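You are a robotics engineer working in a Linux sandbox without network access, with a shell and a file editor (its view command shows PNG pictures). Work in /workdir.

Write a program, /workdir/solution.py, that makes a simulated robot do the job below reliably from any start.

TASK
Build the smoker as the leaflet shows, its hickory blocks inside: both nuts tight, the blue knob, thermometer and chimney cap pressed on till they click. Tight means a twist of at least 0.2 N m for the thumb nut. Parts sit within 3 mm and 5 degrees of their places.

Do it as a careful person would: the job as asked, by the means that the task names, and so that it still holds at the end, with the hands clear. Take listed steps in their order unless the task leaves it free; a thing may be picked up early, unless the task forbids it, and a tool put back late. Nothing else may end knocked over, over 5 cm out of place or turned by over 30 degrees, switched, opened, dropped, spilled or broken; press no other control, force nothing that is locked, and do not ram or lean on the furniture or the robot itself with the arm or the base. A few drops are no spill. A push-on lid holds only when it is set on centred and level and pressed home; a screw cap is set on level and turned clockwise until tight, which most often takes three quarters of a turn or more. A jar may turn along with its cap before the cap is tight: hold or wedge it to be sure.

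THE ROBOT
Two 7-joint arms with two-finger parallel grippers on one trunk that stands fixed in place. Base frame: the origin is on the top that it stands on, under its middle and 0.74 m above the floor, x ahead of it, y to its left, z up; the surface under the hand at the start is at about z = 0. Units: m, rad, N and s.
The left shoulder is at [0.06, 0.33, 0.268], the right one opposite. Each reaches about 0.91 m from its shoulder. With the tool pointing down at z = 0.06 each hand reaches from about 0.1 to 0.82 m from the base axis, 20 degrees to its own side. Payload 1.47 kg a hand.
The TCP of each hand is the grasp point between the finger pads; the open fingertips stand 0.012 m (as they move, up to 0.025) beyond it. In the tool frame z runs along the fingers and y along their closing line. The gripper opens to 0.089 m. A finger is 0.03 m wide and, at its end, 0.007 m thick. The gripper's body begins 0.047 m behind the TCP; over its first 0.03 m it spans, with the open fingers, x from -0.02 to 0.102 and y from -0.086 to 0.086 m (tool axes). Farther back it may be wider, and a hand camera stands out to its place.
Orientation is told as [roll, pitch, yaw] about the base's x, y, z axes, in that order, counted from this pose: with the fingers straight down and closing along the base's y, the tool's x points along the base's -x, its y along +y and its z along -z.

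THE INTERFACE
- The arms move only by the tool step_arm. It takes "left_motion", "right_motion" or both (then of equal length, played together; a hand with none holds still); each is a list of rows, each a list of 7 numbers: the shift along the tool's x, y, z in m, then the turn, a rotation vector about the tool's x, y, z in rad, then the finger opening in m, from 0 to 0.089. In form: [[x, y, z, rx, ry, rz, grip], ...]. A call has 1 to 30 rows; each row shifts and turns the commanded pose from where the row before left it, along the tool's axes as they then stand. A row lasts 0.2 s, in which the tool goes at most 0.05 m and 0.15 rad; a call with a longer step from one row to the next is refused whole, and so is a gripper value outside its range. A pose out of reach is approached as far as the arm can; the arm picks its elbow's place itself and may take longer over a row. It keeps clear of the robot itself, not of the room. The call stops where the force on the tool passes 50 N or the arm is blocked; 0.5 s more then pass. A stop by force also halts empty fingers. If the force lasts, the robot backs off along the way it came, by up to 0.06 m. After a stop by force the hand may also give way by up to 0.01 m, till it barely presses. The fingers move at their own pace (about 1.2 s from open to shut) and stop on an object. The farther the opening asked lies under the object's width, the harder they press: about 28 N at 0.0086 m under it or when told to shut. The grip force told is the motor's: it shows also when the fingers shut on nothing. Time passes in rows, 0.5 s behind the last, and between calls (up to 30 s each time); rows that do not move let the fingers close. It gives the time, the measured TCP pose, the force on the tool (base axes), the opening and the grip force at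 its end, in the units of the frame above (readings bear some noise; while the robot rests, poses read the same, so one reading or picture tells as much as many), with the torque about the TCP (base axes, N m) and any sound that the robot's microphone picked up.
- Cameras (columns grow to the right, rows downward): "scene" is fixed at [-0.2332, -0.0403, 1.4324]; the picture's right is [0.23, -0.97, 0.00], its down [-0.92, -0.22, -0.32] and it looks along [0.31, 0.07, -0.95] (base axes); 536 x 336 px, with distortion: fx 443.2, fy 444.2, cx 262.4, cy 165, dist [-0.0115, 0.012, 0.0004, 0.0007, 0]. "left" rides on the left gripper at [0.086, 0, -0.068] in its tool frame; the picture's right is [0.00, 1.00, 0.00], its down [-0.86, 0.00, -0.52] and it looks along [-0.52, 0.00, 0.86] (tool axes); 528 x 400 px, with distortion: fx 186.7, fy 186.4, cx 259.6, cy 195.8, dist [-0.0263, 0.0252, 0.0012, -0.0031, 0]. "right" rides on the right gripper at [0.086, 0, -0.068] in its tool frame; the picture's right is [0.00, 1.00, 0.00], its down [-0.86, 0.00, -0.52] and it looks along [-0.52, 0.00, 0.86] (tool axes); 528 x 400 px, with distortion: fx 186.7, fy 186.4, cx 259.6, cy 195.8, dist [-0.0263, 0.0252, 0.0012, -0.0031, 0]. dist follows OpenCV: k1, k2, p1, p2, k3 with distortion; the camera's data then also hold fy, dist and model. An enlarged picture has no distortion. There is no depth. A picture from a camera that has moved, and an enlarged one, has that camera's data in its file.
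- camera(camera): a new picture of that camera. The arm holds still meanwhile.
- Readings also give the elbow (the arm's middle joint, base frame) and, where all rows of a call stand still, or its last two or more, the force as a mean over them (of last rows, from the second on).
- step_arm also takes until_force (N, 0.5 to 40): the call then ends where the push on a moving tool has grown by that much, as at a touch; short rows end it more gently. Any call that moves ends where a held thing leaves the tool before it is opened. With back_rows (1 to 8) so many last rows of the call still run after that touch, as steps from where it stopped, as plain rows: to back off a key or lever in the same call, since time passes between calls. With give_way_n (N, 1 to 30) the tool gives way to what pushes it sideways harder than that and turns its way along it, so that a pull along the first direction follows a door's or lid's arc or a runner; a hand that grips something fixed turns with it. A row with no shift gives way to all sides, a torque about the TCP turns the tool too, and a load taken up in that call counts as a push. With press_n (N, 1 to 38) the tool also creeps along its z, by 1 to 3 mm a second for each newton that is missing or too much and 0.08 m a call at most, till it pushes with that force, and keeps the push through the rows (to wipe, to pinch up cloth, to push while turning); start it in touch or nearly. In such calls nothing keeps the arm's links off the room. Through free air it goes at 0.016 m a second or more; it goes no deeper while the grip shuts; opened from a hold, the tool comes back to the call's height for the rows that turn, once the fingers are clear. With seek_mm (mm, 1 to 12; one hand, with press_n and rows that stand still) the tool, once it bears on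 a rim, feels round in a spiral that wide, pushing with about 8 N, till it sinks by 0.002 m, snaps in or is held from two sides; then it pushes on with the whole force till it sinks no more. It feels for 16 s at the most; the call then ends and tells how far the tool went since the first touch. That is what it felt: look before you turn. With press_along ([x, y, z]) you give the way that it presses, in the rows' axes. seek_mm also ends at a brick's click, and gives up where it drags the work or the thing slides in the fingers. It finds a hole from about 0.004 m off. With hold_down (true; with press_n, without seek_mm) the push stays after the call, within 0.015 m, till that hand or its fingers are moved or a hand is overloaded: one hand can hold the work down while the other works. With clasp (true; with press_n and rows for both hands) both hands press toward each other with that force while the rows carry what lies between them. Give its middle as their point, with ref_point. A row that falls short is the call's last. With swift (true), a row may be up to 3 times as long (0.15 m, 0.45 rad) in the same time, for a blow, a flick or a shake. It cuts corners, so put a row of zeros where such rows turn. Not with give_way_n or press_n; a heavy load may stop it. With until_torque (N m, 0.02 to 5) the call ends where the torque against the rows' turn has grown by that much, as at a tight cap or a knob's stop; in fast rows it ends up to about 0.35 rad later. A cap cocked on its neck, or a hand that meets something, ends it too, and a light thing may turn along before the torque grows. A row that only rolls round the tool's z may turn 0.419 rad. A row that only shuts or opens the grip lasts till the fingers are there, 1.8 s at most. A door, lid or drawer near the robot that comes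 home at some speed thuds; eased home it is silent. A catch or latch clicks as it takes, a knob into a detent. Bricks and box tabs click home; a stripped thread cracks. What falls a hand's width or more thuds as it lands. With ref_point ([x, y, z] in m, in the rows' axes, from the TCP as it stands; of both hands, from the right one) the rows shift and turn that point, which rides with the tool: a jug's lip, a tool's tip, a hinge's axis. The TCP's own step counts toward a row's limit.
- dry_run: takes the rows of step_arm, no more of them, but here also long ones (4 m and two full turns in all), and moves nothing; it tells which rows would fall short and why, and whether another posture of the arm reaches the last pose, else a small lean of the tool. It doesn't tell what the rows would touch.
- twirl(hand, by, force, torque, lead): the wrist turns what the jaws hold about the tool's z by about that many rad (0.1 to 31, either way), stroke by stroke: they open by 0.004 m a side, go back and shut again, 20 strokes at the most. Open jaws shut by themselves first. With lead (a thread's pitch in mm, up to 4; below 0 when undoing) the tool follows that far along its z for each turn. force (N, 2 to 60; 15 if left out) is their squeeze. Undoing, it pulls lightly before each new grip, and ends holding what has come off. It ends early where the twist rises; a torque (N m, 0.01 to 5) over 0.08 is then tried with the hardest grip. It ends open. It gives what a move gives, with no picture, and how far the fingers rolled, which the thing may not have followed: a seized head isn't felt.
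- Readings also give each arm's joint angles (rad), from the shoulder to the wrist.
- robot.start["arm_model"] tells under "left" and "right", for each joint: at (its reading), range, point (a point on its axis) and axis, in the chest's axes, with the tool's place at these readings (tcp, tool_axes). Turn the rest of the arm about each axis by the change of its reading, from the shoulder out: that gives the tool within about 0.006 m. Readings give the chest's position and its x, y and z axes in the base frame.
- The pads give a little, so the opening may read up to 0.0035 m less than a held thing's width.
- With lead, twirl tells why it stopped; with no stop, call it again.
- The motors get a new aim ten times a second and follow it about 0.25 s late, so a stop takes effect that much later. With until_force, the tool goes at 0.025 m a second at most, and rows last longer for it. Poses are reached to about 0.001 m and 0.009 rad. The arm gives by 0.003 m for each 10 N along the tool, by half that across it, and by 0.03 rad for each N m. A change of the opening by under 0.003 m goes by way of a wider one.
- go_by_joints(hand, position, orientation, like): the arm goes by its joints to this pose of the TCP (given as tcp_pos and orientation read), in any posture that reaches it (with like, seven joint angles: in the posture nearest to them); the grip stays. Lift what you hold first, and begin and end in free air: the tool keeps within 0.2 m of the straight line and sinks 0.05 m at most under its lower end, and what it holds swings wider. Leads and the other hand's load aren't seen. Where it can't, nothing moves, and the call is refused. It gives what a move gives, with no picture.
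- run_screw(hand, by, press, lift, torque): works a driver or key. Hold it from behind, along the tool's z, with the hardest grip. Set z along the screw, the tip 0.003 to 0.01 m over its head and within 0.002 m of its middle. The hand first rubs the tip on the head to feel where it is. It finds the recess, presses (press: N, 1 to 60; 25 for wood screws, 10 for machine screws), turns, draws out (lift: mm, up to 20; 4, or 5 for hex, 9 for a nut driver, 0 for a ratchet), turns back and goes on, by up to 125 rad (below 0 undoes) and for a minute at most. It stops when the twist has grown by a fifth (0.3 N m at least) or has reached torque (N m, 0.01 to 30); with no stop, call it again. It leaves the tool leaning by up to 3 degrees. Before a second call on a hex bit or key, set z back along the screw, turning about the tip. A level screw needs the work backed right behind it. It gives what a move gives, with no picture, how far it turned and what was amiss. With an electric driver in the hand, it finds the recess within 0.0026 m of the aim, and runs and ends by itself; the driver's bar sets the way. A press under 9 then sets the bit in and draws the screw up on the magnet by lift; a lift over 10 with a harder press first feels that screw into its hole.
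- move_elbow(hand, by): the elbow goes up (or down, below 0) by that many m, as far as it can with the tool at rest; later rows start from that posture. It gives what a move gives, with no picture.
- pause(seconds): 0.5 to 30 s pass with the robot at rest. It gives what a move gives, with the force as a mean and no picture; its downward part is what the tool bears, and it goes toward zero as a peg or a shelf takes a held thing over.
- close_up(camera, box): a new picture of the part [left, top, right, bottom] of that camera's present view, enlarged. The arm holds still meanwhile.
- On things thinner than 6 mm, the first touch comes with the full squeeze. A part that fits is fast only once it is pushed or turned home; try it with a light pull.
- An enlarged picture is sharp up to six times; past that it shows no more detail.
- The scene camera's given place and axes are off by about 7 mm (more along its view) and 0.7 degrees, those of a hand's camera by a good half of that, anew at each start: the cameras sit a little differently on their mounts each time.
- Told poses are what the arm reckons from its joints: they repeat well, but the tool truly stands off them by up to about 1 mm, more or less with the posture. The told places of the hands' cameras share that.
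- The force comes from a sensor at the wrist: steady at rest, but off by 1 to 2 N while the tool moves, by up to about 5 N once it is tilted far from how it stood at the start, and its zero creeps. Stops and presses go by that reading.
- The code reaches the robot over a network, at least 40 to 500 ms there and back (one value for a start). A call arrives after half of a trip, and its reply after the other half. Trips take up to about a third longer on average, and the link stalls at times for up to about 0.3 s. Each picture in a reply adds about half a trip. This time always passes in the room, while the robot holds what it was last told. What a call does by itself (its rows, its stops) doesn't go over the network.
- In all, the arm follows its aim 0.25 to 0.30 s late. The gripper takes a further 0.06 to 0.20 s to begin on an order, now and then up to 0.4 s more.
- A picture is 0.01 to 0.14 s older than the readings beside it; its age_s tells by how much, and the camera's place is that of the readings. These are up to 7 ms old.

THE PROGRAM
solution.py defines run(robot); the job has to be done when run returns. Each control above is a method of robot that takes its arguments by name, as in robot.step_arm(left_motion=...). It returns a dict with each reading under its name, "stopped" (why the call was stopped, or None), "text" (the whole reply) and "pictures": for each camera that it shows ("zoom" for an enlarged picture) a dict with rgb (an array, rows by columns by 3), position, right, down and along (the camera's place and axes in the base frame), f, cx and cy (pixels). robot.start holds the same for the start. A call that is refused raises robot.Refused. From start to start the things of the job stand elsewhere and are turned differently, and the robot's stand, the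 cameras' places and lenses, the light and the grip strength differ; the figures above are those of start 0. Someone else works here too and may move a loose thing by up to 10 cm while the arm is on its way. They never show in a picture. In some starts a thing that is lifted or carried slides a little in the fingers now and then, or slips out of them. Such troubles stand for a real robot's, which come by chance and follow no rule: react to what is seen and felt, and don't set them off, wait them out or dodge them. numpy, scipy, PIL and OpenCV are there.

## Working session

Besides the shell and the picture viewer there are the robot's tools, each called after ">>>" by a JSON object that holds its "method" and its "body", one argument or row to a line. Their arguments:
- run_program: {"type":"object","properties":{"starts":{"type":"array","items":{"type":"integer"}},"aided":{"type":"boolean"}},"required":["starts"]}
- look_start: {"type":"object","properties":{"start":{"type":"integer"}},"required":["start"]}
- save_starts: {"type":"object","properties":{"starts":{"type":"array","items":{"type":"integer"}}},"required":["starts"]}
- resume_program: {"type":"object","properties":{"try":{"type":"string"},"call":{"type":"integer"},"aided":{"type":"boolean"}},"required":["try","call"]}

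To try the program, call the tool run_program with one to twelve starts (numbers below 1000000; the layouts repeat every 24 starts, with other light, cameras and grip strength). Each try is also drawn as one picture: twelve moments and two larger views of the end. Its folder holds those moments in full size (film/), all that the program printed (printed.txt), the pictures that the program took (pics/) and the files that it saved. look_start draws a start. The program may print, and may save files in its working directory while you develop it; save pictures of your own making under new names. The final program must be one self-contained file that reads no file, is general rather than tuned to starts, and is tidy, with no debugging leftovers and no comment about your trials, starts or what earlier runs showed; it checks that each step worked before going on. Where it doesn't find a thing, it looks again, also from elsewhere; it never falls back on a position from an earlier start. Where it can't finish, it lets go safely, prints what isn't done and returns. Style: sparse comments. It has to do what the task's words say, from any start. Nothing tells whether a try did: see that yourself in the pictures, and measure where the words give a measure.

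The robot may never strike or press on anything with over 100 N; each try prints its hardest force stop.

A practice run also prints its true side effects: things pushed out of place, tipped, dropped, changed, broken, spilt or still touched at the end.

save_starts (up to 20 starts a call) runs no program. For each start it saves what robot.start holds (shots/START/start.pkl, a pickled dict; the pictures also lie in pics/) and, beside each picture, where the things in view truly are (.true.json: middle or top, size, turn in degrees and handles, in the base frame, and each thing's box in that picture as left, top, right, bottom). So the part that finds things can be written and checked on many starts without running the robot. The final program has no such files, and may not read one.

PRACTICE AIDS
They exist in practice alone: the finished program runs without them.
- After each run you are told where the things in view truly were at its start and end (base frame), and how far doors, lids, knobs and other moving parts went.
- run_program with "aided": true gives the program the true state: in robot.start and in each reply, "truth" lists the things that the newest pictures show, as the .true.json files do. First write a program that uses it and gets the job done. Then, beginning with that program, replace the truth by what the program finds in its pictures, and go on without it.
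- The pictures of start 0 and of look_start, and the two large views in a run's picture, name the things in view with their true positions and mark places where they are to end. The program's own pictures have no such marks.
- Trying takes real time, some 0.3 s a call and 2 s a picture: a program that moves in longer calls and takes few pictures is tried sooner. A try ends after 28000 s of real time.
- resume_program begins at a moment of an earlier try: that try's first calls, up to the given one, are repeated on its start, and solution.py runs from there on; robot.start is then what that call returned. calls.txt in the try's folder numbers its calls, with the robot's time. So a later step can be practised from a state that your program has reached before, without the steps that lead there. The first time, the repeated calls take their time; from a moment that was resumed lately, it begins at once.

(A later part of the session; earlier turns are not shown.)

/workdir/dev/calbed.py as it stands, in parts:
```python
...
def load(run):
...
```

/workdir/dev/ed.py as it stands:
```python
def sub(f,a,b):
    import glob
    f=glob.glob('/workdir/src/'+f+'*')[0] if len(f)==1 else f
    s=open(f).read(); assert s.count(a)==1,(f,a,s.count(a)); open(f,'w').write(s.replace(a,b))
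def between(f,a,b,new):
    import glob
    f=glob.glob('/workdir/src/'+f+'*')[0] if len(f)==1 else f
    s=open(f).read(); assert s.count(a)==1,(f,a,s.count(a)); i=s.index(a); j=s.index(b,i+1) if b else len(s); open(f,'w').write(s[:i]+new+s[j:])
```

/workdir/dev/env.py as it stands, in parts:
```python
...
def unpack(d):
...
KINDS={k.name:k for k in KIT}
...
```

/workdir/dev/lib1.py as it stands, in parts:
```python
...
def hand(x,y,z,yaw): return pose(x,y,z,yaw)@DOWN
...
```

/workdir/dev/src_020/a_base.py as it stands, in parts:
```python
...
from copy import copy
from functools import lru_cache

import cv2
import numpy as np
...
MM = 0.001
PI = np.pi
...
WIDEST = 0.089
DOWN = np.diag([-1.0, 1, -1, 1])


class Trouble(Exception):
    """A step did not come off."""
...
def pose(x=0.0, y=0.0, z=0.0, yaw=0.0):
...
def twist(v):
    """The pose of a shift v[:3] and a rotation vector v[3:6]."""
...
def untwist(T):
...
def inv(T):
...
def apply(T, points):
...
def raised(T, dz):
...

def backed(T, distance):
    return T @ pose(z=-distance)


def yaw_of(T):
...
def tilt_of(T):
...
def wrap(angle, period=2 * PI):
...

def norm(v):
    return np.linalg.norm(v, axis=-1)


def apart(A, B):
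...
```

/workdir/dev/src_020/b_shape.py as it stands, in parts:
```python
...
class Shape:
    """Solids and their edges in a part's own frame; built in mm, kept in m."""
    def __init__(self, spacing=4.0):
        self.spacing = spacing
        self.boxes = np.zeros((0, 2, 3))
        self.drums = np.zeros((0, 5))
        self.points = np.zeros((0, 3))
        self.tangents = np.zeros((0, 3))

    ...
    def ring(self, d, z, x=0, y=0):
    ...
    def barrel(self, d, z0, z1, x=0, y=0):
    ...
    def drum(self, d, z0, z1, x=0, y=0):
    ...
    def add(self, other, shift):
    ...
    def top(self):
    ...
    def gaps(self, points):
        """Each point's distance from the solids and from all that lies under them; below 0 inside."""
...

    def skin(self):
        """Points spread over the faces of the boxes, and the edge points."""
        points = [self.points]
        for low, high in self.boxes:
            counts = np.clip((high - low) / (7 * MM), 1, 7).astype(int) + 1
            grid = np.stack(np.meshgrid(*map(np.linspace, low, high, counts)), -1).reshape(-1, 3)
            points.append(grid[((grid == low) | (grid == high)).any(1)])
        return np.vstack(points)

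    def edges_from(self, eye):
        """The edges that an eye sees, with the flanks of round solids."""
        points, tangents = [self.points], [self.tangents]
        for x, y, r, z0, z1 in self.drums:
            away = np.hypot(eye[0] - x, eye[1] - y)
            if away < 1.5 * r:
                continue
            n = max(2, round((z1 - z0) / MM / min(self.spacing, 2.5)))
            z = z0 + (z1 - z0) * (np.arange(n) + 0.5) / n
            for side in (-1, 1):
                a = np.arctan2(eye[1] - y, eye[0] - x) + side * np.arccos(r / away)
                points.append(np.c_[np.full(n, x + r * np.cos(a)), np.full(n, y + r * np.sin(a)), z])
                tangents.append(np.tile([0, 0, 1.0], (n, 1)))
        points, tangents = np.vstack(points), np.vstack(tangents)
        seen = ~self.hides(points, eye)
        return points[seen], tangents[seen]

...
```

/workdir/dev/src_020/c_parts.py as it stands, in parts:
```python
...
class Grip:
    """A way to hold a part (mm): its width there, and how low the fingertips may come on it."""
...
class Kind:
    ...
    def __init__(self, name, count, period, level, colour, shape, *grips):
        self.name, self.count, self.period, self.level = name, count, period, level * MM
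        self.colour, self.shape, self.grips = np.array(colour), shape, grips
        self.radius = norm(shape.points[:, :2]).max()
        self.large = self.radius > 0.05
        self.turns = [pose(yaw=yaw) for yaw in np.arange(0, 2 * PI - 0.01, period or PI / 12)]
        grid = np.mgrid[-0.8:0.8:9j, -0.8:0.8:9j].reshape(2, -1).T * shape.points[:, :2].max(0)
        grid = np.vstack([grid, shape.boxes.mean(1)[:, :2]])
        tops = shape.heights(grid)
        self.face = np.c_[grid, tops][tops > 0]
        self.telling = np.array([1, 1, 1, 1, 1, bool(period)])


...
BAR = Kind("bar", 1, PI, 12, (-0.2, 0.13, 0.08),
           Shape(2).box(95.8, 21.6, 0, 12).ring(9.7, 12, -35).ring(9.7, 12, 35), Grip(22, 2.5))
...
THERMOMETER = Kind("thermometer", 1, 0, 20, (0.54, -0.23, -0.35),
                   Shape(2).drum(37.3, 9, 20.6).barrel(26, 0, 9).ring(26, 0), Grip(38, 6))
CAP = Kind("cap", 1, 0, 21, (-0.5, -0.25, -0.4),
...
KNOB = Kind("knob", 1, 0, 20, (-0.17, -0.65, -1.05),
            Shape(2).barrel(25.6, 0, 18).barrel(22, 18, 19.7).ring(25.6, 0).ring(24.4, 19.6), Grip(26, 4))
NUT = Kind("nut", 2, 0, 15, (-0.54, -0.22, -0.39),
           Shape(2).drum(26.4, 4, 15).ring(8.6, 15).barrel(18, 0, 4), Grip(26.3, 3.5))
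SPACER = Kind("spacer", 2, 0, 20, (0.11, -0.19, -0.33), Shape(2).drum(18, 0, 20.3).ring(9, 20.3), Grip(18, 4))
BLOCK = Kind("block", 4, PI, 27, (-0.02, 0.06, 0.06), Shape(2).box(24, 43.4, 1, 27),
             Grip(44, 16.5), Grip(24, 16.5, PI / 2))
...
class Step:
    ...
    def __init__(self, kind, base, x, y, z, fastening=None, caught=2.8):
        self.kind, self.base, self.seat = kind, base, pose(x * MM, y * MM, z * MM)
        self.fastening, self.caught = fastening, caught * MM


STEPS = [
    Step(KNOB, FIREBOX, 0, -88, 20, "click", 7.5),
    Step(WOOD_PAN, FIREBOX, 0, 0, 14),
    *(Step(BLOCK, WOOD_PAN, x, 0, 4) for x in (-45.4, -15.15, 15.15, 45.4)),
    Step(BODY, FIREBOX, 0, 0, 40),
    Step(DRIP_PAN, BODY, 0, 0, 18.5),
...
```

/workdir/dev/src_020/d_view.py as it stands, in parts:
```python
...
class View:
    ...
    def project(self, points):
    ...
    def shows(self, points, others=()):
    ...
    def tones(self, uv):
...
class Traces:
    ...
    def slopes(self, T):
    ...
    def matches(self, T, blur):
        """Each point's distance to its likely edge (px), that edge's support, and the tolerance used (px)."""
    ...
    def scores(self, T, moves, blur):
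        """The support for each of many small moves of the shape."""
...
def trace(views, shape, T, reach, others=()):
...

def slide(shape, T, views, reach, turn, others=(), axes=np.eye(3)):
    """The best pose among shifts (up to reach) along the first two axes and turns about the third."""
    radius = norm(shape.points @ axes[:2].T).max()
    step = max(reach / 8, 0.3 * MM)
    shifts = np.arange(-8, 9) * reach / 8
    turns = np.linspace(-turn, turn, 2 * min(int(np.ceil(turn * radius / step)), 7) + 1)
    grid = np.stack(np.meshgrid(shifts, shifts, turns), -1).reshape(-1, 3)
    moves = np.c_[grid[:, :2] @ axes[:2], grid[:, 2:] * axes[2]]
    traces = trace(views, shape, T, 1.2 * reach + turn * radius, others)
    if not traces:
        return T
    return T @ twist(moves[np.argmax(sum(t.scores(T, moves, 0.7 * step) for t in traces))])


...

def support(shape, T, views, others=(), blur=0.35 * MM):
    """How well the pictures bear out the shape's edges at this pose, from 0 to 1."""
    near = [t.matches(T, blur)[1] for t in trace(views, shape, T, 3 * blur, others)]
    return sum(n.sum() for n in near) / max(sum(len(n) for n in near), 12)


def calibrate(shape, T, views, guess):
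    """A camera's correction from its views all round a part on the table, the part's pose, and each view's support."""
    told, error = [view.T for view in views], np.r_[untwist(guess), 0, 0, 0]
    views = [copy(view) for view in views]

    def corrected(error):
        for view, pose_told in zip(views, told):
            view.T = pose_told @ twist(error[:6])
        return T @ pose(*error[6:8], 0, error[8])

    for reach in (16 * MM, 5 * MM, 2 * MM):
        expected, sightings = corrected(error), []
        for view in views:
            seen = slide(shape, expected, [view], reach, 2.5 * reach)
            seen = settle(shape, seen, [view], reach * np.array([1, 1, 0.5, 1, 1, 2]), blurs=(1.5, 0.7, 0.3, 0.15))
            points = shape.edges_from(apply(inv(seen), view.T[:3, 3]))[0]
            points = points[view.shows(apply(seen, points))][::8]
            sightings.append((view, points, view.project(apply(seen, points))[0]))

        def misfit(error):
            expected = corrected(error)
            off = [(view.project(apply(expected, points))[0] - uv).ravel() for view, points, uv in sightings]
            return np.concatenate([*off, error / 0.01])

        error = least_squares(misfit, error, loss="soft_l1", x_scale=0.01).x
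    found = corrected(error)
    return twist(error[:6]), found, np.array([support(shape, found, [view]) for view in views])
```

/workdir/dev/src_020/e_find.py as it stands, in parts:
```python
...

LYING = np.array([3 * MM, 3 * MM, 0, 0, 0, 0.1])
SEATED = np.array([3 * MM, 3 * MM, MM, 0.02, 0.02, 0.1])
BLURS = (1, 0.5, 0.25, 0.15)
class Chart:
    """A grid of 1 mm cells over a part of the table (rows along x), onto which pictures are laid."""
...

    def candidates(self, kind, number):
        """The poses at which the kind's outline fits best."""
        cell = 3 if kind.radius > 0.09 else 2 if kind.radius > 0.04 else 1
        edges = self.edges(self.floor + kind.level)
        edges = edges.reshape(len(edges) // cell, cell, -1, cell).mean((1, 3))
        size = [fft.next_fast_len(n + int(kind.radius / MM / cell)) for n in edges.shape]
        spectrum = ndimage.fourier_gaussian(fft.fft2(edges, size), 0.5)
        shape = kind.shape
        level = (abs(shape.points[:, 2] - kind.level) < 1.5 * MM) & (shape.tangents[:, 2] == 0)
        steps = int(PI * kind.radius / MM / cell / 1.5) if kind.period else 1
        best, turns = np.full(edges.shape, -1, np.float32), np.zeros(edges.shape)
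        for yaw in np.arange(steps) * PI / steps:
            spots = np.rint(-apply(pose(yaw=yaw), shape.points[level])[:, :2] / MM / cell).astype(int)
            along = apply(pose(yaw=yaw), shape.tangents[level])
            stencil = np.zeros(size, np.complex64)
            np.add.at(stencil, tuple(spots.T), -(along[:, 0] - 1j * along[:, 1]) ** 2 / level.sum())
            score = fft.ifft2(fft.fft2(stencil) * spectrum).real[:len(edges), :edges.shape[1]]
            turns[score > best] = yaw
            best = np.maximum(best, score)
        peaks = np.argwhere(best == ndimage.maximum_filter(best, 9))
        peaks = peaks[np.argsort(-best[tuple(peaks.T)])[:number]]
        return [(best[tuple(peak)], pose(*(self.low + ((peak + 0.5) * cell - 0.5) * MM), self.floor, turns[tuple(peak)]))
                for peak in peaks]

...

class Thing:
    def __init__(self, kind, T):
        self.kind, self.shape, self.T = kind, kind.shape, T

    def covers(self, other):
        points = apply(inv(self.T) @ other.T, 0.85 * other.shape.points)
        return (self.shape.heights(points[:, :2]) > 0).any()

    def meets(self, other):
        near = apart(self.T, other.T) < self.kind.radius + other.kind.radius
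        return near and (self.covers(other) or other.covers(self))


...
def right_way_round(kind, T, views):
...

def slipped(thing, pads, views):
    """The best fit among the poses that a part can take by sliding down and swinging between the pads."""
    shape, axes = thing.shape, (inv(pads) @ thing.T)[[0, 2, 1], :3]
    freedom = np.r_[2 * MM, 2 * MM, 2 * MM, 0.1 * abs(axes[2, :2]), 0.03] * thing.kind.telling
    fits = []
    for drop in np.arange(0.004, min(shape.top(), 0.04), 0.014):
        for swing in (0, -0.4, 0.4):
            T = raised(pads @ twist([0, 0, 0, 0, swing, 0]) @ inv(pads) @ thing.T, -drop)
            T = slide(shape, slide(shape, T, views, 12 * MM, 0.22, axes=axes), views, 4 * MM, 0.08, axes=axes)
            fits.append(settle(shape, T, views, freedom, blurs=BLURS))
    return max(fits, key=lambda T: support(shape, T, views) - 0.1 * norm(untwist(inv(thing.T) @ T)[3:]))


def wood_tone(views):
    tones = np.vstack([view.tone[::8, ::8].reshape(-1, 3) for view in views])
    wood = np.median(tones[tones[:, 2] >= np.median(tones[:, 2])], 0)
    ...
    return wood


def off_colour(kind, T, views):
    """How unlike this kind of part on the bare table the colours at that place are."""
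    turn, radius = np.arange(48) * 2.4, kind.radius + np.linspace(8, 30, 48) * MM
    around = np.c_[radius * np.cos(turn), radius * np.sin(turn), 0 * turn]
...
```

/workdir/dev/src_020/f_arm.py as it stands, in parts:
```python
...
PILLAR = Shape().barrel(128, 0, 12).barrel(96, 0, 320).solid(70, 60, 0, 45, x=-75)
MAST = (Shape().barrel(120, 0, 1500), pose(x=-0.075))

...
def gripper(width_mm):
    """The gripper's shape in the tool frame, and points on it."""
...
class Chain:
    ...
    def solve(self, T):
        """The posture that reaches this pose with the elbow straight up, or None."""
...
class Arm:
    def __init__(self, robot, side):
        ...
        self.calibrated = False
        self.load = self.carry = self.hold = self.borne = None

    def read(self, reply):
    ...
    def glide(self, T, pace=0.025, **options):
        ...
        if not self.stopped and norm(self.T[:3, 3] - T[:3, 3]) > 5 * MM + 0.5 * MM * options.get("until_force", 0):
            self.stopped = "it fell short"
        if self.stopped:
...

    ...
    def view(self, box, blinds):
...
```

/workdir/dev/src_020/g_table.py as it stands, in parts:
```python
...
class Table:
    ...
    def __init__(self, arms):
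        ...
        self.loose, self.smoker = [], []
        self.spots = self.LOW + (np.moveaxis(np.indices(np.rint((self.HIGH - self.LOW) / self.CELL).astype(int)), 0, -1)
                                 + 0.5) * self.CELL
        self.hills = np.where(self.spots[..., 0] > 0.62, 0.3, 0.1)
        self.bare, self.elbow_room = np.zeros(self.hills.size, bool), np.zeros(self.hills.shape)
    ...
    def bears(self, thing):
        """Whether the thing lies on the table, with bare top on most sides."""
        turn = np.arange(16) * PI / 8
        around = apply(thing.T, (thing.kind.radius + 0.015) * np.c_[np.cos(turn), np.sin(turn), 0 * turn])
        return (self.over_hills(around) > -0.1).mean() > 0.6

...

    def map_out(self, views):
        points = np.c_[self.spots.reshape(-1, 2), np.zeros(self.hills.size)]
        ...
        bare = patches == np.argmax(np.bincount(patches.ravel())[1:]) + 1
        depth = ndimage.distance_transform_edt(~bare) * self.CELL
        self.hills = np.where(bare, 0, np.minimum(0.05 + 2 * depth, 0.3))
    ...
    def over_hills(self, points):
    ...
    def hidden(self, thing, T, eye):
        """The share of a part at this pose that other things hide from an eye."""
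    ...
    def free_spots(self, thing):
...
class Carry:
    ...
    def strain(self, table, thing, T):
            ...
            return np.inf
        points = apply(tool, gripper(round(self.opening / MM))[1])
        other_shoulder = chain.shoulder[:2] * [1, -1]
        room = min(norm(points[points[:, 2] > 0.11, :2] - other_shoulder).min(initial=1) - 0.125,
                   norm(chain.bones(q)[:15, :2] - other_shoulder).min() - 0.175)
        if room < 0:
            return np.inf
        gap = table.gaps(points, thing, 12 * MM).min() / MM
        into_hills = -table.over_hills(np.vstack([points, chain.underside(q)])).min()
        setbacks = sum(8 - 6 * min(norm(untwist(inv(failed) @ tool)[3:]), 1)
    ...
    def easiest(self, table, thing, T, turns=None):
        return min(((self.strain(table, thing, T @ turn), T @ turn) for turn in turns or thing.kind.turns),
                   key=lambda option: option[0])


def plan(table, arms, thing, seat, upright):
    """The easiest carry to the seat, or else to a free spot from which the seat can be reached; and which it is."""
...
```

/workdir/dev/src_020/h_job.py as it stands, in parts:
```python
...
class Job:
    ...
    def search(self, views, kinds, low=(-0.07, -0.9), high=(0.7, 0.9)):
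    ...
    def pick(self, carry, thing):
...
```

```bash
cd /workdir; cat > /tmp/e.py <<'E'
exec(open('dev/ed.py').read())
between('d','def slide(shape','def support(','''def scan(shape, T, views, spans, others=()):
    """The best pose on a grid of small moves; the rows of spans are the largest moves either way."""
    reaches = np.array([norm(span[:3] + np.cross(span[3:], shape.points)).max() for span in spans])
    step = max(reaches[0] / 8, 0.3 * MM)
    counts = 2 * np.minimum(np.ceil(reaches / step), 8).astype(int) + 1
    moves = np.stack(np.meshgrid(*(np.linspace(-1, 1, n) for n in counts)), -1).reshape(-1, len(spans)) @ spans
    traces = trace(views, shape, T, 1.2 * reaches[0] + reaches[-1], others)
    if not traces:
        return T
    return T @ twist(moves[np.argmax(sum(t.scores(T, moves, 0.7 * step) for t in traces))])


def level_moves(reach, turn):
    return np.diag([reach, reach, 0, 0, 0, turn])[[0, 1, 5]]


def slide(shape, T, views, reach, turn, others=()):
    return scan(shape, T, views, level_moves(reach, turn), others)


def settle(shape, T, views, freedom, others=(), blurs=(0.6, 0.3, 0.15)):
    """Draws a nearly right pose onto the edges; the rows of freedom are the moves allowed, at their likely size."""
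    gone = np.zeros(len(freedom))
    for blur in np.array(blurs) * MM:
        traces = trace(views, shape, T, 4 * blur, others)
        for _ in range(6):
            H, g = np.eye(len(freedom)), -gone
            for t in traces:
                off, near, sigma = t.matches(T, blur)
                J, weight = t.slopes(T) @ freedom.T, near / (near + 0.15) / sigma ** 2
                H, g = H + J.T @ (J * weight[:, None]), g + J.T @ (weight * off)
            step = np.linalg.solve(H, g)
            T, gone = T @ twist(step @ freedom), gone + step
    return T


def evidence(shape, T, views, blur=0.35 * MM):
    """The spots of the pictures that show the shape's edges less those that do not; edges that coincide count once."""
    total = 0
    for t in trace(views, shape, T, 3 * blur):
        uv = t.view.project(apply(T, t.points))[0]
        crowd = np.maximum(1 - norm(uv[:, None] - uv) / (shape.spacing * MM * t.scale[:, None]), 0).sum(1)
        total += ((t.matches(T, blur)[1] - 0.3) / crowd).sum()
    return total


''')
sub('d','reach * np.array([1, 1, 0.5, 1, 1, 2])','reach * np.diag([1, 1, 0.5, 1, 1, 2])')
sub('e','LYING = np.array([3 * MM, 3 * MM, 0, 0, 0, 0.1])','LYING = level_moves(3 * MM, 0.1)')
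sub('e','SEATED = np.array(','SEATED = np.diag(')
between('e','def slipped(','def wood_tone','''def moves_about(frame, T, moves):
    """Small moves (rows) of a frame, as moves of a part at T that rides with it."""
    A = inv(T) @ frame
    shifts, turns = np.array(moves)[:, :3] @ A[:3, :3].T, np.array(moves)[:, 3:] @ A[:3, :3].T
    return np.c_[shifts + np.cross(A[:3, 3], turns), turns]


def slipped(thing, pads, views):
    """The best fit among the poses that a part can take by sliding down and swinging between the pads."""
    def play(T, down, aside, swing):
        x, _, z = pads[2, :3]
        return moves_about(pads, T, [[down * x, 0, down * z, 0, 0, 0], [aside * z, 0, -aside * x, 0, 0, 0],
                                     [0, 0, 0, 0, swing, 0]])

    shape, fits = thing.shape, [thing.T]
    for drop in np.arange(0.004, min(shape.top(), 0.04), 0.014):
        for swing in (0, -0.4, 0.4):
            T = raised(pads @ twist([0, 0, 0, 0, swing, 0]) @ inv(pads) @ thing.T, -drop)
            T = scan(shape, T, views, play(T, 10 * MM, 2.5 * MM, 0.22))
            fits.append(scan(shape, T, views, play(T, 3 * MM, MM, 0.06)))
    fits = [settle(shape, T, views, play(T, MM, 0.1 * MM, 0.03)) for T in fits]
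    return max(fits, key=lambda T: evidence(shape, T, views) * (1 - 0.4 * norm(untwist(inv(thing.T) @ T)[3:])))


''')
E
python3 /tmp/e.py; cat > dev/loadbed.py <<'E'
exec(open('/workdir/dev/env.py').read())
from multiprocessing import Pool
def one(d):
    out=[]; hold=None; first=True
    L=open(d+'log.txt',errors='ignore').read().split('\n')
    for i,l in enumerate(L):
        if 'gripped' in l: first=True
        m=re.search(r'fit\d+_load_\w+',l)
        if not m: continue
        D=pickle.load(open(d+m.group(0)+'.pkl','rb')); k=KINDS[D['kind']]; views=[unpack(v) for v in D['views'][:1]]
        arm=[a for a in D['arms'] if a[3] is not None]
        if not arm: continue
        tool=arm[0][1]
        if first:
            T=settle(k.shape,D['T0'],views,moves_about(tool,D['T0'],level_moves(MM,0.05))*[1,1,1,0,0,1]*k.telling,blurs=BLURS)
            hold=inv(tool)@T; first=False; e0=evidence(k.shape,T,views); s0=support(k.shape,T,views); continue
        th=Thing(k,tool@hold); t0=time.time(); T=slipped(th,tool@pose(z=0.012),views)
        mv=norm(apply(T,k.shape.points)-apply(th.T,k.shape.points)).max()
        pads=tool@pose(z=0.012); x=untwist(inv(pads)@T@inv(th.T)@pads)/MM
        nxt=[q for q in L[i+1:i+4] if 'touch' in q]; z=nxt[0].split('[')[2].split()[2] if nxt else '-'
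        e1,e2=evidence(k.shape,th.T,views),evidence(k.shape,T,views)
        out.append(dict(run=d.split('/')[-2],name=m.group(0),x=x,mv=mv,e=(e0,e1,e2),s=(s0,support(k.shape,th.T,views),support(k.shape,T,views)),z=z,old=(D['T'][2,3]-th.T[2,3])/MM,t=time.time()-t0))
        if mv>1.5*MM and e2-e1>0.25*e2+2: hold=inv(tool)@T
    return out
R=sum(Pool(2).map(one,sorted(glob.glob('/workdir/runs/019*/')+glob.glob('/workdir/runs/021*/')),1),[])
pickle.dump(R,open('/tmp/load.pkl','wb')); print(len(R),np.mean([r['t'] for r in R]))
E
export OMP_NUM_THREADS=1 OPENBLAS_NUM_THREADS=1; time python3 dev/loadbed.py; cat > /tmp/b.py <<'E'
import pickle,numpy as np
R=pickle.load(open('/tmp/load.pkl','rb'))
big=[r for r in R if r['mv']>.0015]; print(len(big))
for r in sorted(big,key=lambda r:(r['e'][2]-r['e'][1])/max(r['e'][2],1))[::-1]:
    print(r['run'][-2:],r['name'][3:].replace('_load',''),'x%.1f z%.1f sw%.0f'%tuple(r['x'][[0,2,4]]),'e %.0f %.0f %.0f'%r['e'],'s %.2f %.2f %.2f'%r['s'],'old %.0f t'%r['old'],r['z'])
E
python3 /tmp/b.py | head -75
```

```text
541 0.39244597323941216
113
58 053_lid x0.4 z-0.1 sw-214 e 87 -20 68 s 0.63 0.25 0.59 old 1 t -0.1
62 060_lid x-0.3 z30.2 sw5 e 75 -19 80 s 0.51 0.22 0.57 old 12 t 31.2
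72 066_lid x0.9 z3.8 sw-53 e 57 -7 34 s 0.48 0.29 0.40 old -3 t 0.1
74 066_lid x1.1 z4.4 sw-1 e 93 -13 82 s 0.55 0.26 0.55 old -5 t -
59 064_lid x1.5 z4.6 sw-25 e 97 -9 86 s 0.56 0.29 0.57 old -6 t -0.5
73 030_block x-0.1 z3.8 sw-33 e 44 -5 52 s 0.78 0.28 0.86 old -4 t -0.
73 036_body x-0.0 z6.5 sw-1 e 74 -6 66 s 0.82 0.31 0.70 old -2 t 24.7
60 053_lid x0.3 z6.4 sw-13 e 81 -4 87 s 0.53 0.31 0.58 old -7 t -0.58
65 033_block x-0.6 z-1.1 sw-31 e 6 -1 20 s 0.44 0.29 0.54 old -2 t 12.
74 064_lid x0.6 z3.3 sw-9 e 93 -5 136 s 0.55 0.30 0.71 old -3 t 4.7
61 010_wood_pan x0.0 z6.0 sw-6 e 113 -3 120 s 0.78 0.29 0.82 old -6 t -
66 048_body x-0.3 z-0.4 sw44 e 55 -1 53 s 0.67 0.33 0.68 old -7 t -
73 025_block x-0.6 z3.1 sw-31 e 36 1 49 s 0.69 0.34 0.83 old -3 t -0.14
62 039_body x0.3 z5.7 sw1 e 86 5 77 s 0.77 0.37 0.68 old -6 t 0.4
71 049_body x1.2 z-1.3 sw38 e 62 3 39 s 0.74 0.35 0.63 old 2 t -
61 034_body x0.0 z5.7 sw1 e 75 8 71 s 0.71 0.37 0.65 old -6 t 0.21
65 025_block x-1.5 z-4.7 sw98 e 6 3 22 s 0.44 0.38 0.56 old 0 t 29.2
59 081_bar x0.3 z3.3 sw-8 e 46 9 59 s 0.73 0.42 0.81 old -4 t 0.4
60 048_grate x0.3 z6.2 sw-13 e 138 24 135 s 0.74 0.38 0.71 old -6 t 0.8
75 073_spacer x1.7 z-0.7 sw-20 e 23 3 19 s 0.82 0.39 0.76 old -1 t 45.9
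61 049_grate x0.4 z4.4 sw-18 e 120 28 153 s 0.68 0.39 0.76 old -5 t 20.6
72 059_grate x0.2 z5.5 sw-10 e 140 27 144 s 0.74 0.40 0.74 old -5 t 0.7
75 036_body x0.9 z-0.7 sw-10 e 50 13 66 s 0.63 0.41 0.72 old -0 t 1.
55 071_body x0.3 z-2.1 sw-7 e 66 20 95 s 0.66 0.44 0.85 old 1 t 6.4
76 039_body x0.1 z1.4 sw9 e 46 12 53 s 0.64 0.41 0.64 old 0 t 1.8
55 072_body x-0.3 z2.1 sw6 e 66 20 80 s 0.66 0.43 0.74 old -1 t 6.4
62 077_spacer x0.4 z0.1 sw-86 e 27 6 24 s 0.84 0.53 0.92 old -0 t 1.
55 069_body x-0.4 z2.7 sw6 e 66 22 82 s 0.66 0.44 0.75 old -2 t 5.6
66 047_body x0.6 z0.1 sw16 e 55 14 50 s 0.67 0.45 0.66 old -7 t 18.8
62 046_drip_pan x-1.1 z6.6 sw0 e 79 25 76 s 0.74 0.47 0.78 old -6 t -
68 036_body x-0.1 z1.3 sw4 e 43 13 34 s 0.58 0.37 0.47 old 1 t 1.9
63 003_knob x-0.6 z-1.1 sw49 e 26 12 29 s 0.75 0.54 0.80 old 2 t 0.4
71 042_body x-1.1 z0.3 sw-15 e 62 21 51 s 0.74 0.48 0.61 old 1 t 8.
73 052_body x-1.7 z-0.8 sw7 e 74 27 57 s 0.82 0.57 0.80 old -14 t -
55 068_body x0.5 z-1.8 sw-5 e 66 40 84 s 0.66 0.54 0.80 old -0 t 5.6
59 037_block x-0.2 z-1.1 sw88 e 35 21 44 s 0.71 0.55 0.76 old 1 t 1.3
73 015_block x-0.2 z-0.1 sw-34 e 24 17 34 s 0.69 0.62 0.82 old 0 t -0.
69 030_block x-0.8 z2.0 sw-9 e 43 25 49 s 0.75 0.60 0.84 old -2 t -0.6
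71 041_body x1.5 z-0.6 sw19 e 62 24 47 s 0.74 0.50 0.72 old 1 t -
70 040_body x-0.6 z1.1 sw-5 e 75 27 53 s 0.77 0.54 0.74 old -0 t -
73 051_body x2.1 z-1.1 sw-13 e 74 34 64 s 0.82 0.62 0.82 old -15 t 35.9
66 051_body x-0.8 z-2.7 sw-4 e 55 22 41 s 0.67 0.52 0.64 old -25 t 13.4
71 048_body x-0.1 z0.7 sw-14 e 62 31 55 s 0.74 0.52 0.66 old 2 t 2.6
62 081_bar x0.3 z2.5 sw62 e 42 28 48 s 0.72 0.56 0.78 old -0 t 2.7
66 046_body x-0.9 z0.8 sw24 e 55 27 46 s 0.67 0.52 0.64 old -7 t 21.4
73 020_block x-0.4 z0.6 sw-38 e 44 31 51 s 0.77 0.65 0.85 old 0 t -0.
73 047_body x-0.4 z0.7 sw14 e 74 38 63 s 0.82 0.56 0.73 old -4 t -
65 028_block x-1.5 z-5.4 sw446 e 6 10 17 s 0.44 0.44 0.50 old 3 t 30.6
59 023_block x-0.1 z0.6 sw-47 e 21 18 29 s 0.65 0.61 0.73 old -0 t -0.2
65 031_block x1.1 z-1.2 sw-18 e 6 12 20 s 0.44 0.45 0.54 old 1 t 16.5
75 050_grate x0.5 z-1.4 sw-4 e 128 100 157 s 0.70 0.62 0.79 old -0 t -0.2
60 028_block x-0.8 z1.7 sw-2 e 45 32 51 s 0.77 0.66 0.85 old -0 t 1.4
55 059_body x0.8 z-0.8 sw-13 e 42 35 55 s 0.56 0.47 0.57 old 0 t 0.7
56 058_drip_pan x0.7 z-0.8 sw-42 e 80 51 77 s 0.74 0.60 0.74 old 0 t 0.4
74 030_block x1.4 z-1.6 sw-37 e 30 25 38 s 0.66 0.61 0.72 old -0 t -0.21
71 056_drip_pan x0.1 z-1.4 sw-12 e 64 48 72 s 0.66 0.58 0.72 old -0 t -
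66 049_body x-0.0 z2.0 sw55 e 55 25 37 s 0.67 0.52 0.57 old -22 t 13.8
75 067_lid x-0.2 z-0.6 sw-14 e 72 36 52 s 0.49 0.41 0.44 old -0 t -
75 057_grate x0.5 z-1.3 sw-8 e 134 109 151 s 0.71 0.64 0.77 old 0 t 19.7
61 003_knob x1.4 z-1.9 sw16 e 22 19 26 s 0.70 0.66 0.77 old 0 t 0.1
55 016_block x1.0 z-0.8 sw-34 e 35 33 44 s 0.70 0.68 0.77 old 0 t 11.6
57 050_grate x0.5 z-1.3 sw7 e 122 109 147 s 0.68 0.65 0.77 old -0 t 0.1
68 045_drip_pan x-0.0 z-1.2 sw-9 e 72 60 80 s 0.71 0.64 0.77 old 0 t -
65 030_block x0.2 z2.9 sw491 e 6 16 22 s 0.44 0.50 0.54 old 1 t 23.8
59 054_grate x0.4 z-1.1 sw-6 e 125 112 147 s 0.70 0.66 0.76 old -0 t -0.1
71 054_drip_pan x0.7 z-1.2 sw-14 e 64 51 66 s 0.66 0.58 0.69 old -0 t -0.5
56 055_drip_pan x0.5 z-0.6 sw-26 e 80 60 78 s 0.74 0.64 0.75 old 0 t 51.7
71 070_grate x-1.1 z-1.3 sw0 e 114 90 116 s 0.66 0.64 0.71 old -0 t -
71 092_bar x1.2 z-1.3 sw7 e 39 28 36 s 0.79 0.67 0.77 old -0 t 0.6
72 040_body x0.5 z-1.0 sw-8 e 56 49 63 s 0.70 0.62 0.70 old -0 t -
65 011_wood_pan x-1.1 z1.1 sw-34 e 67 46 58 s 0.59 0.54 0.60 old -0 t -
59 059_grate x0.1 z-1.5 sw-28 e 106 95 120 s 0.62 0.59 0.66 old 0 t -0.2
76 048_drip_pan x-0.0 z-1.5 sw-21 e 73 46 58 s 0.71 0.61 0.71 old 1 t -
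76 075_spacer x-0.5 z0.7 sw-33 e 25 22 28 s 0.84 0.77 0.87 old -0 t -0.9
real	1m57.794s
user	3m44.526s
sys	0m2.940s
```

```bash
cd /workdir; dev/lg 021_start65 3 4 150 | tail -22 | grep -v '^ search'; python3 - <<'E'
import pickle,numpy as np
R=pickle.load(open('/tmp/load.pkl','rb'))
for r in R:
    if (r['run'][-2:],r['name'][3:6]) in (('66','044'),('69','038'),('69','039'),('69','041')) or max(r['e'][1:])<0.55*r['e'][0]:
        print(r['run'][-2:],r['name'][3:].replace('_load',''),'x%.1f z%.1f sw%.0f'%tuple(r['x'][[0,2,4]]),'e %.0f %.0f %.0f'%r['e'],'s %.2f %.2f %.2f'%r['s'],'old %.0f t'%r['old'],r['z'])
import collections
S=collections.defaultdict(list)
for r in R:
    if r['mv']<.002: S[r['name'][12:]].append([r['s'][0],r['s'][2],r['x'][0],r['x'][2],r['x'][4]])
for k,v in S.items(): v=np.array(v); print(k,len(v),'s0 min %.2f med %.2f  s2 min %.2f'%(v[:,0].min(),np.median(v[:,0]),v[:,1].min()),'x,z,sw',v[:,2:].mean(0).round(1),v[:,2:].std(0).round(1))
E
```

```text
 no station right 0.147 0.239
 no station right 0.247 0.169
 no station left 0.247 -0.309
 no station left 0.147 -0.239
 no station left 0.247 -0.169
 no station right 0.485 0.05
 no station right 0.205 0.05
 no station right 0.365 0.01
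 no station right 0.365 0.21
 no station right 0.485 0.24
 no station right 0.485 0.42
 no station left 0.485 0.05
 no station left 0.205 0.05
 no station left 0.365 0.01
 no station left 0.365 0.21
 no station left 0.485 0.24
 no station left 0.485 0.42
 no station left 0.345 0.42
 GAVE UP no hand can get at the block
66 044_body x0.4 z0.6 sw1 e 55 14 48 s 0.67 0.41 0.61 old 1 t 26.7
69 038_body x-0.2 z0.4 sw-3 e 74 48 56 s 0.79 0.64 0.67 old 2 t -
69 039_body x0.2 z0.8 sw4 e 74 27 60 s 0.79 0.49 0.66 old 2 t 8.1
69 041_body x0.1 z0.5 sw3 e 74 43 57 s 0.79 0.57 0.64 old 4 t 8.2
knob 41 s0 min 0.71 med 0.78  s2 min 0.74 x,z,sw [-0.4  0.4 -7.4] [ 0.5  0.4 27.3]
wood_pan 31 s0 min 0.59 med 0.75  s2 min 0.60 x,z,sw [ 0.1 -0.  -5.6] [0.1 0.2 4.1]
block 86 s0 min 0.44 med 0.72  s2 min 0.51 x,z,sw [  0.1  -0.1 -14.7] [ 0.6  0.5 25.1]
body 66 s0 min 0.56 med 0.74  s2 min 0.47 x,z,sw [ 0.1  0.4 -0.4] [0.3 0.6 6.5]
drip_pan 27 s0 min 0.51 med 0.72  s2 min 0.60 x,z,sw [ 0.1 -0.3 -2.9] [0.2 0.4 7.3]
grate 47 s0 min 0.65 med 0.72  s2 min 0.71 x,z,sw [ 0.2 -0.8 -2.3] [0.4 0.4 5.4]
lid 18 s0 min 0.42 med 0.60  s2 min 0.41 x,z,sw [ 0.2 -0.6 -3.1] [0.1 0.2 4.6]
spacer 50 s0 min 0.75 med 0.87  s2 min 0.76 x,z,sw [ 0.   0.1 -9.9] [ 0.3  0.2 13. ]
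bar 15 s0 min 0.65 med 0.74  s2 min 0.72 x,z,sw [ 0.3 -0.5 -2.3] [0.3 0.5 6. ]
nut 50 s0 min 0.75 med 0.81  s2 min 0.78 x,z,sw [ 0.  -0.  -1.6] [0.2 0.3 6. ]
thermometer 15 s0 min 0.70 med 0.76  s2 min 0.76 x,z,sw [-0.2  0.1 -0.1] [ 0.4  0.3 16. ]
pipe 15 s0 min 0.66 med 0.76  s2 min 0.81 x,z,sw [ 0.3 -0.6  2.4] [0.1 0.3 2.4]
cap 15 s0 min 0.75 med 0.81  s2 min 0.76 x,z,sw [-0.2  0.2 -8.2] [0.2 0.3 3.1]
```

```bash
cd /workdir; dev/lg 021_start65 3 4 260 | sed -n '/does not go/,$p' | grep -v '^ search\|no station' | cut -c1-200 | head -30; grep -c 'make way' runs/021_start65/log.txt; grep 'make way' runs/021_start65/log.txt | tail -3
```

```text
 TROUBLE the block does not go into its place [] [239.9 -24. 93.1]
 touch 5 [-0.4 0.2 8.2 1.7 0.6 -0.8] [ 1.5 -0.1 0.3] [': F']
 PLAN block [0.444, 0.034] right lean 0 w 0.044 direct 0.216 4.895
 TROUBLE a pose is out of reach [] [ 258.4 -419.3 281.2]
 PLAN block [0.09, -0.224] right lean 40 w 0.044 direct 1.738 7.109
 route room -0.385 6.357 2
 TROUBLE a pose is out of reach [] [ 258.4 -419.9 281.8]
 PLAN block [0.093, -0.227] right lean -30 w 0.024 RELAY 5.446 0.024
 TROUBLE a pose is out of reach [] [ 258.2 -419.8 282.1]
 PLAN block [0.093, -0.227] right lean -40 w 0.044 direct 9.826 12.018
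 route room -0.369 4.659 2
 TROUBLE a pose is out of reach [] [ 258.4 -419.9 281.6]
 PLAN block [0.107, -0.239] right lean -30 w 0.024 RELAY 12.907 0.024
 TROUBLE a pose is out of reach [] [ 258.8 -420.1 281.6]
 GAVE UP no hand can get at the block
63
[200 384 822] make way left 0.059 0.27 [0.46 0.33 0.32]
[200 384 822] make way left 0.009 0.27 [0.46 0.33 0.32]
[200 384 822] make way left 0.182 0.27 [0.46 0.33 0.32]
```

```bash
cd /workdir; cat > /tmp/e.py <<'E'
exec(open('dev/ed.py').read())
# ---- base / shapes / parts
sub('a','''def backed(T''','''def levelled(T, z):
    return pose(*T[:2, 3], z, yaw_of(T))


def backed(T''')
sub('a','''DOWN = np.diag([-1.0, 1, -1, 1])
''','''DOWN = np.diag([-1.0, 1, -1, 1])
UPRIGHT = np.eye(4)
''')
sub('b','self.spacing = spacing\n','self.spacing, self.round = spacing, False\n')
between('b','    def skin(self)','    def edges_from','''    def skin(self):
        """Points spread over the faces of the boxes and the rims of the drums, and the edge points."""
        points, turn = [self.points], np.arange(12) * PI / 6
        for low, high in self.boxes:
            counts = np.clip((high - low) / (7 * MM), 1, 7).astype(int) + 1
            grid = np.stack(np.meshgrid(*map(np.linspace, low, high, counts)), -1).reshape(-1, 3)
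            points.append(grid[((grid == low) | (grid == high)).any(1)])
        for x, y, r, *ends in self.drums:
            points += [np.c_[x + r * np.cos(turn), y + r * np.sin(turn), z + 0 * turn] for z in ends]
        return np.vstack(points)

''')
sub('c','''        self.telling = np.array([1, 1, 1, 1, 1, bool(period)])
''','''        self.middle = np.array([0, 0, shape.top() / 2])
        shape.round = not period

    def rests(self):
        """The poses in which the part can come to lie; only upright for those that the hands cannot turn over."""
        rests, skin = [UPRIGHT], self.shape.skin()
        for axis in np.eye(3)[:0 if self.radius > 0.03 else 1 if self.shape.round else 2]:
            poses = [twist([0, 0, 0, *axis * angle]) @ pose(*-self.middle) for angle in np.linspace(0, PI, 91)]
            heights = np.array([-apply(T, skin)[:, 2].min() for T in poses])
            stable = np.flatnonzero(heights == ndimage.minimum_filter1d(heights, 5))
            rests += [raised(poses[k], heights[k]) for k in stable if k and (k < 90 or self not in (BLOCK, SPACER))]
        return rests

    def outline(self, rest):
        """The edges by which the part is sought from above, and their directions."""
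        points, tangents = self.shape.points, self.shape.tangents
        chosen = (abs(points[:, 2] - self.level) < 1.5 * MM) & (tangents[:, 2] == 0)
        if rest is not UPRIGHT:
            points, tangents = self.shape.edges_from(apply(inv(rest), [0, 0, 1]))
            chosen = abs(tangents @ rest[2, :3]) < 0.8
        return apply(rest, points[chosen]), tangents[chosen] @ rest[:3, :3].T
''')
sub('c','.barrel(26, 0, 9).ring(26, 0), Grip','.barrel(26, 0, 9).ring(26, 0).ring(8.6, 0), Grip')
sub('c','''.ring(25.6, 0).ring(24.4, 19.6), Grip(26, 4))''','''.ring(25.6, 0).ring(24.4, 19.6).ring(8.6, 0),
            Grip(26, 4))''')
sub('c','.ring(8.6, 15).barrel(18, 0, 4), Grip','.ring(8.6, 15).barrel(18, 0, 4).ring(18, 0).ring(8.6, 0), Grip')
sub('c','''(0.11, -0.19, -0.33), Shape(2).drum(18, 0, 20.3).ring(9, 20.3), Grip(18, 4))''','''(0.11, -0.19, -0.33),
              Shape(2).drum(18, 0, 20.3).ring(9, 20.3).ring(9, 0), Grip(18, 4))''')
sub('c','''        self.fastening, self.caught = fastening, caught * MM
''','''        self.fastening, self.caught = fastening, caught * MM

    def holds(self, T, seat):
        """Whether a part at this pose is down in its seat, which then keeps it in place."""
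        turn = abs(wrap(yaw_of(T) - yaw_of(seat), self.kind.period)) if self.kind.period else 0
        height = T[2, 3] - seat[2, 3] + 0.5 * tilt_of(T) * self.kind.radius
        return -5 * MM < height < self.caught and apart(T, seat) < 10 * MM and max(turn, tilt_of(T)) < 0.15
''')
# ---- fitting
sub('d','''def scan(shape, T, views, spans, others=()):
    """The best pose on a grid of small moves; the rows of spans are the largest moves either way."""
''','''def own_moves(shape, T, moves):
    """Small moves (rows) along and about the base's axes, in a part's own; a round part's spin is left out."""
    return (np.reshape(moves, (-1, 3)) @ T[:3, :3]).reshape(-1, 6) * [1, 1, 1, 1, 1, not shape.round]


def scan(shape, T, views, spans, others=()):
    """The best pose on a grid of small moves; the rows of spans are the largest moves either way."""
    spans = own_moves(shape, T, spans)
''')
sub('d','np.ceil(reaches / step), 8)','np.ceil(reaches / step - 0.1), 8)')
sub('d','    gone = np.zeros(len(freedom))\n','    freedom, gone = own_moves(shape, T, freedom), np.zeros(len(freedom))\n')
sub('e','SEATED = np.diag([3 * MM, 3 * MM, MM, 0.02, 0.02, 0.1])','ASKEW = np.diag([3 * MM, 3 * MM, 2 * MM, 0.05, 0.05, 0.1])')
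between('e','    def candidates(','class Thing','''    def candidates(self, kind, number, rest=UPRIGHT):
        """The poses at which the kind's outline fits best."""
        cell = 3 if kind.radius > 0.09 else 2 if kind.radius > 0.04 else 1
        points, tangents = kind.outline(rest)
        radius, bearings = norm(points[:, :2]).max(), np.arctan2(tangents[:, 1], tangents[:, 0])
        edges = self.edges(round(self.floor + points[:, 2].mean(), 3))
        edges = edges.reshape(len(edges) // cell, cell, -1, cell).mean((1, 3))
        size = [fft.next_fast_len(n + int(radius / MM / cell)) for n in edges.shape]
        spectrum = ndimage.fourier_gaussian(fft.fft2(edges, size), 0.5)
        sweep = 2 * PI if abs(rest[2, 2]) < 0.99 else min(kind.period, PI)
        best, turns = np.full(edges.shape, -1, np.float32), np.zeros(edges.shape)
        for yaw in np.linspace(0, sweep, 1 + int(sweep * radius / MM / cell / 1.5), endpoint=False):
            spots = np.rint(-apply(pose(yaw=yaw), points)[:, :2] / MM / cell).astype(int)
            stencil = np.zeros(size, np.complex64)
            np.add.at(stencil, tuple(spots.T), -np.exp(-2j * (bearings + yaw)) / len(points))
            score = fft.ifft2(fft.fft2(stencil) * spectrum).real[:len(edges), :edges.shape[1]]
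            turns[score > best] = yaw
            best = np.maximum(best, score)
        peaks = np.argwhere(best == ndimage.maximum_filter(best, 9))
        peaks = peaks[np.argsort(-best[tuple(peaks.T)])[:number]]
        places = self.low + ((peaks + 0.5) * cell - 0.5) * MM
        return [(best[i, j], pose(*place, self.floor, turns[i, j]) @ rest) for (i, j), place in zip(peaks, places)]

    def sightings(self, kind, rest=UPRIGHT):
        """Things of this kind that may be there, each with a score."""
        found = []
        for score, T in self.candidates(kind, 40 if kind in (BLOCK, BAR) else 10, rest):
            views = [view for view in self.views if view.shows(apply(T, kind.face)).mean() > 0.6]
            views = sorted(views, key=lambda view: apart(view.T, T))[:4]
            if views and (doubt := off_colour(kind, T, views)) < 0.6:
                T = right_way_round(kind, T, views)
                found.append((score + support(kind.shape, T, views) - doubt, Thing(kind, T)))
        return found


''')
sub('e','''    def covers(self''','''    def middle(self):
        return apply(self.T, self.kind.middle)

    def tipped(self):
        return tilt_of(self.T) > 0.6

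    def covers(self''')
between('e','def moves_about(','    shape, fits = thing.shape','''def slipped(thing, pads, views):
    """The best fit among the poses that a part can take by sliding down and swinging between the pads."""
    def play(T, down, aside, swing):
        axis = pads[:3, 1]
        return [[0, 0, down, 0, 0, 0], [aside * axis[1], -aside * axis[0], 0, 0, 0, 0],
                swing * np.r_[np.cross(axis, (T - pads)[:3, 3]), axis]]

''')
sub('e','''def off_colour(kind, T, views):
    """How unlike this kind of part on the bare table the colours at that place are."""
''','''def off_hue(kind, T, views):
    core = apply(T, (kind.face if kind.large else kind.middle + 0.5 * (kind.shape.points - kind.middle)))
    hues = [view.tones(view.project(core[seen])[0][None])[0] - view.wood
            for view in views if (seen := view.shows(core)).any()]
    if not hues:
        return np.inf
    return 0.1 * (norm((np.median(np.vstack(hues), 0) - kind.colour)[1:]) / (0.08 + 0.2 * norm(kind.colour[1:]))) ** 2


def off_colour(kind, T, views):
    """How unlike this kind of part the colours at that place are; on the bare table, also those around it."""
    if tilt_of(T) > 0.1 or T[2, 3] > 1.5 * MM:
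        return off_hue(kind, T, views)
''')
# ---- arm
sub('f','''            self.stopped = "it fell short"''','''            self.stopped = SHORT''')
sub('f','''MAST = (Shape()''','''SHORT = "it fell short"
MAST = (Shape()''')
sub('f','self.hold = self.borne = None','self.hold = self.evidence = None')
# ---- table
sub('g','''        depth = ndimage.distance_transform_edt(~bare) * self.CELL''','''        depth = ndimage.distance_transform_edt(~bare, sampling=(1, 2.5)) * self.CELL''')
sub('g','''        self.spots = self.LOW + (np.moveaxis(np.indices(np.rint((self.HIGH - self.LOW) / self.CELL).astype(int)), 0, -1)
                                 + 0.5) * self.CELL
''','''        cells = np.indices(np.rint((self.HIGH - self.LOW) / self.CELL).astype(int))
        self.spots = self.LOW + (np.moveaxis(cells, 0, -1) + 0.5) * self.CELL
''')
sub('g','''        around = apply(thing.T, (thing.kind.radius + 0.015) * np.c_[np.cos(turn), np.sin(turn), 0 * turn])
        return (self.over_hills(around) > -0.1).mean() > 0.6''','''        around = thing.middle() * [1, 1, 0] + (thing.kind.radius + 0.015) * np.c_[np.cos(turn), np.sin(turn), 0 * turn]
        return (self.over_hills(around) > -0.12).mean() > 0.6''')
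sub('g','''    def map_out(self''','''    def fallen(self, kind, views, low, high):
        """How a fallen part may lie in these bounds, on the table or on another part; the likeliest first."""
        parts, charts = self.loose + self.smoker, [Chart(views, low, high)]
        for part in parts:
            place, radius = part.T[:2, 3], part.kind.radius
            if part.kind.large and (np.clip(place, low, high) == place).all():
                floor = part.T[2, 3] + np.median(part.kind.face[:, 2])
                charts.append(Chart(views, place - radius, place + radius, floor))
        found = [sighting for chart in charts for rest in kind.rests() for sighting in chart.sightings(kind, rest)]
        alike = [part for part in parts if part.kind is kind or not (part.kind.large or kind.large)]
        found = [(score, new) for score, new in found if score > 0.55 and self.bears(new)
                 and self.hidden(new, new.T, new.middle() + [0, 0, 1]) < 0.5
                 and all(part.shape.gaps(apply(inv(part.T), [new.middle()]))[0] > 3 * MM for part in alike)]
        log_fallen(found)  #D
        return [new for _, new in sorted(found, key=lambda sighting: -sighting[0])]

    def map_out(self''')
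sub('g','''        gap = table.gaps(points, thing, 12 * MM).min() / MM
''','''        if points[hand[:, 2] < -0.03, 2].min() < 6 * MM:
            return np.inf
        if tool[2, 2] > -0.99:
            points = np.vstack([points, *(apply(backed(tool, back), hand[::3]) for back in (0.035, 0.07))])
        gap = table.gaps(points, thing, 12 * MM).min() / MM
''')
sub('g','''        points = apply(tool, gripper(round(self.opening / MM))[1])
        other_shoulder''','''        hand = gripper(round(self.opening / MM))[1]
        points = apply(tool, hand)
        other_shoulder''')
sub('g','''        if room < 0:
            return np.inf
        if points[hand''','''        if room < 0 or points[hand''')
between('g','def plan(table',None,'''ALL_ROUND = [pose(yaw=yaw) for yaw in np.arange(12) * PI / 6]


def handy_spots(table, thing, arms):
    return sorted(table.free_spots(thing), key=lambda spot: 0.3 * norm(spot - thing.T[:2, 3]) + sum(
        abs(norm(spot - arm.chain.shoulder[:2]) - 0.4) for arm in arms))


def plan(table, arms, thing, seat, upright):
    """The easiest carry to the seat, or else to a free spot from which the seat can be reached; and which it is."""
    if thing.tipped():
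        return plan_righting(table, arms, thing), False
    picks, places, best = [], [], (np.inf, None)
    for lean in np.radians([0, 10, -10, 20, -20, 30, -30, 40, -40, 50, -50]):
        for carry in (Carry(arm, grip, lean) for arm in arms for grip in thing.kind.grips):
            if carry.cost > best[0]:
                continue
            pick, carry.source = carry.easiest(table, thing, thing.T)
            place, carry.target = (np.inf, None) if upright and lean else carry.easiest(table, thing, seat)
            picks.append((carry.cost + pick, carry))
            places.append((carry.cost + place, carry))
            best = cheapest([best, (carry.cost + pick + place, carry)])
    (pick, first), (place, second) = cheapest(picks), cheapest(places)
    if pick + place + 4 < best[0]:
        for spot in handy_spots(table, thing, (first.arm, second.arm))[:12]:
            down, T = first.easiest(table, thing, pose(*spot), ALL_ROUND)
            if down + second.easiest(table, thing, T)[0] < 3:
                first.target = T
                return first, False
    if best[0] > 60:
        raise Trouble(f"no hand can get at the {thing.kind.name}")
    return best[1], True


def plan_righting(table, arms, thing):
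    """A carry that takes a tipped part with the hand leaning one way, and sets it down leaning the other way."""
    skin, middle, top = thing.shape.skin(), thing.middle(), thing.T[:3, 2]
    floor = max(apply(thing.T, skin)[:, 2].min() + 2 * MM, middle[2] - 11 * MM, 2 * MM)
    roll, picks = min(tilt_of(thing.T), 1.3), []
    for heading in ALL_ROUND if top[2] < -0.97 else [pose(yaw=np.arctan2(top[1], top[0]))]:
        lying = inv(pose(*middle[:2]) @ heading) @ thing.T
        rolled = twist([0, 0, 0, 0, -roll, 0]) @ raised(lying, -middle[2])
        rolled = raised(rolled, -apply(rolled, skin)[:, 2].min())
        across = np.ptp(apply(lying, skin)[:, 1])
        width = cheapest((abs(grip.width - across), grip.width) for grip in thing.kind.grips)[1]
        for arm, side, more in product(arms, (1, -1), (-0.3, -0.15, 0, 0.15, 0.3)):
            carry = Carry(arm, Grip(width / MM, floor / MM, np.arccos(side)), side * (roll / 2 + more))
            carry.tool, carry.source = inv(lying) @ carry.tool, thing.T
            picks.append((carry.strain(table, thing, thing.T) + 10 * more ** 2, carry, rolled))
    for strain, carry, rolled in sorted(picks, key=lambda pick: pick[0])[:12]:
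        for spot in handy_spots(table, thing, [carry.arm])[:40:4] if strain < 60 else []:
            places = (pose(*spot) @ turn @ rolled for turn in ALL_ROUND)
            down, carry.target = cheapest((carry.strain(table, thing, T), T) for T in places)
            if down < 2:
                return carry
    raise Trouble(f"no hand can set the {thing.kind.name} upright")


def viewpoints(table, arms, thing):
    """An arm and poses of its tool, the easiest first, from which its camera sees a part well."""
    over = Grip(30, 55 + 0.5 * thing.kind.radius / MM)
    stand_in, options = Thing(thing.kind, pose(*thing.middle())), []
    for arm, lean, turn in product(arms, (0, 0.45, -0.45), ALL_ROUND):
        carry, T = Carry(arm, over, lean), stand_in.T @ turn
        options.append((carry.cost + carry.strain(table, stand_in, T), arm, T @ carry.tool))
    options.sort(key=lambda option: option[0])
    best = options[0][1]
    return best, [T for strain, arm, T in options if arm is best and strain < 15]
''')
sub('g','''        return min(((self.strain(table, thing, T @ turn), T @ turn) for turn in turns or thing.kind.turns),
                   key=lambda option: option[0])''','''        return cheapest((self.strain(table, thing, T @ turn), T @ turn) for turn in turns or thing.kind.turns)''')
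sub('a','''def norm(v)''','''def cheapest(options):
    return min(options, key=lambda option: option[0])


def norm(v)''')
sub('a','from functools import lru_cache\n','from functools import lru_cache\nfrom itertools import product\n')
E
python3 /tmp/e.py; grep -n "telling\|SEATED\|borne" src/[a-g]*.py
```

```text
(no output)
```

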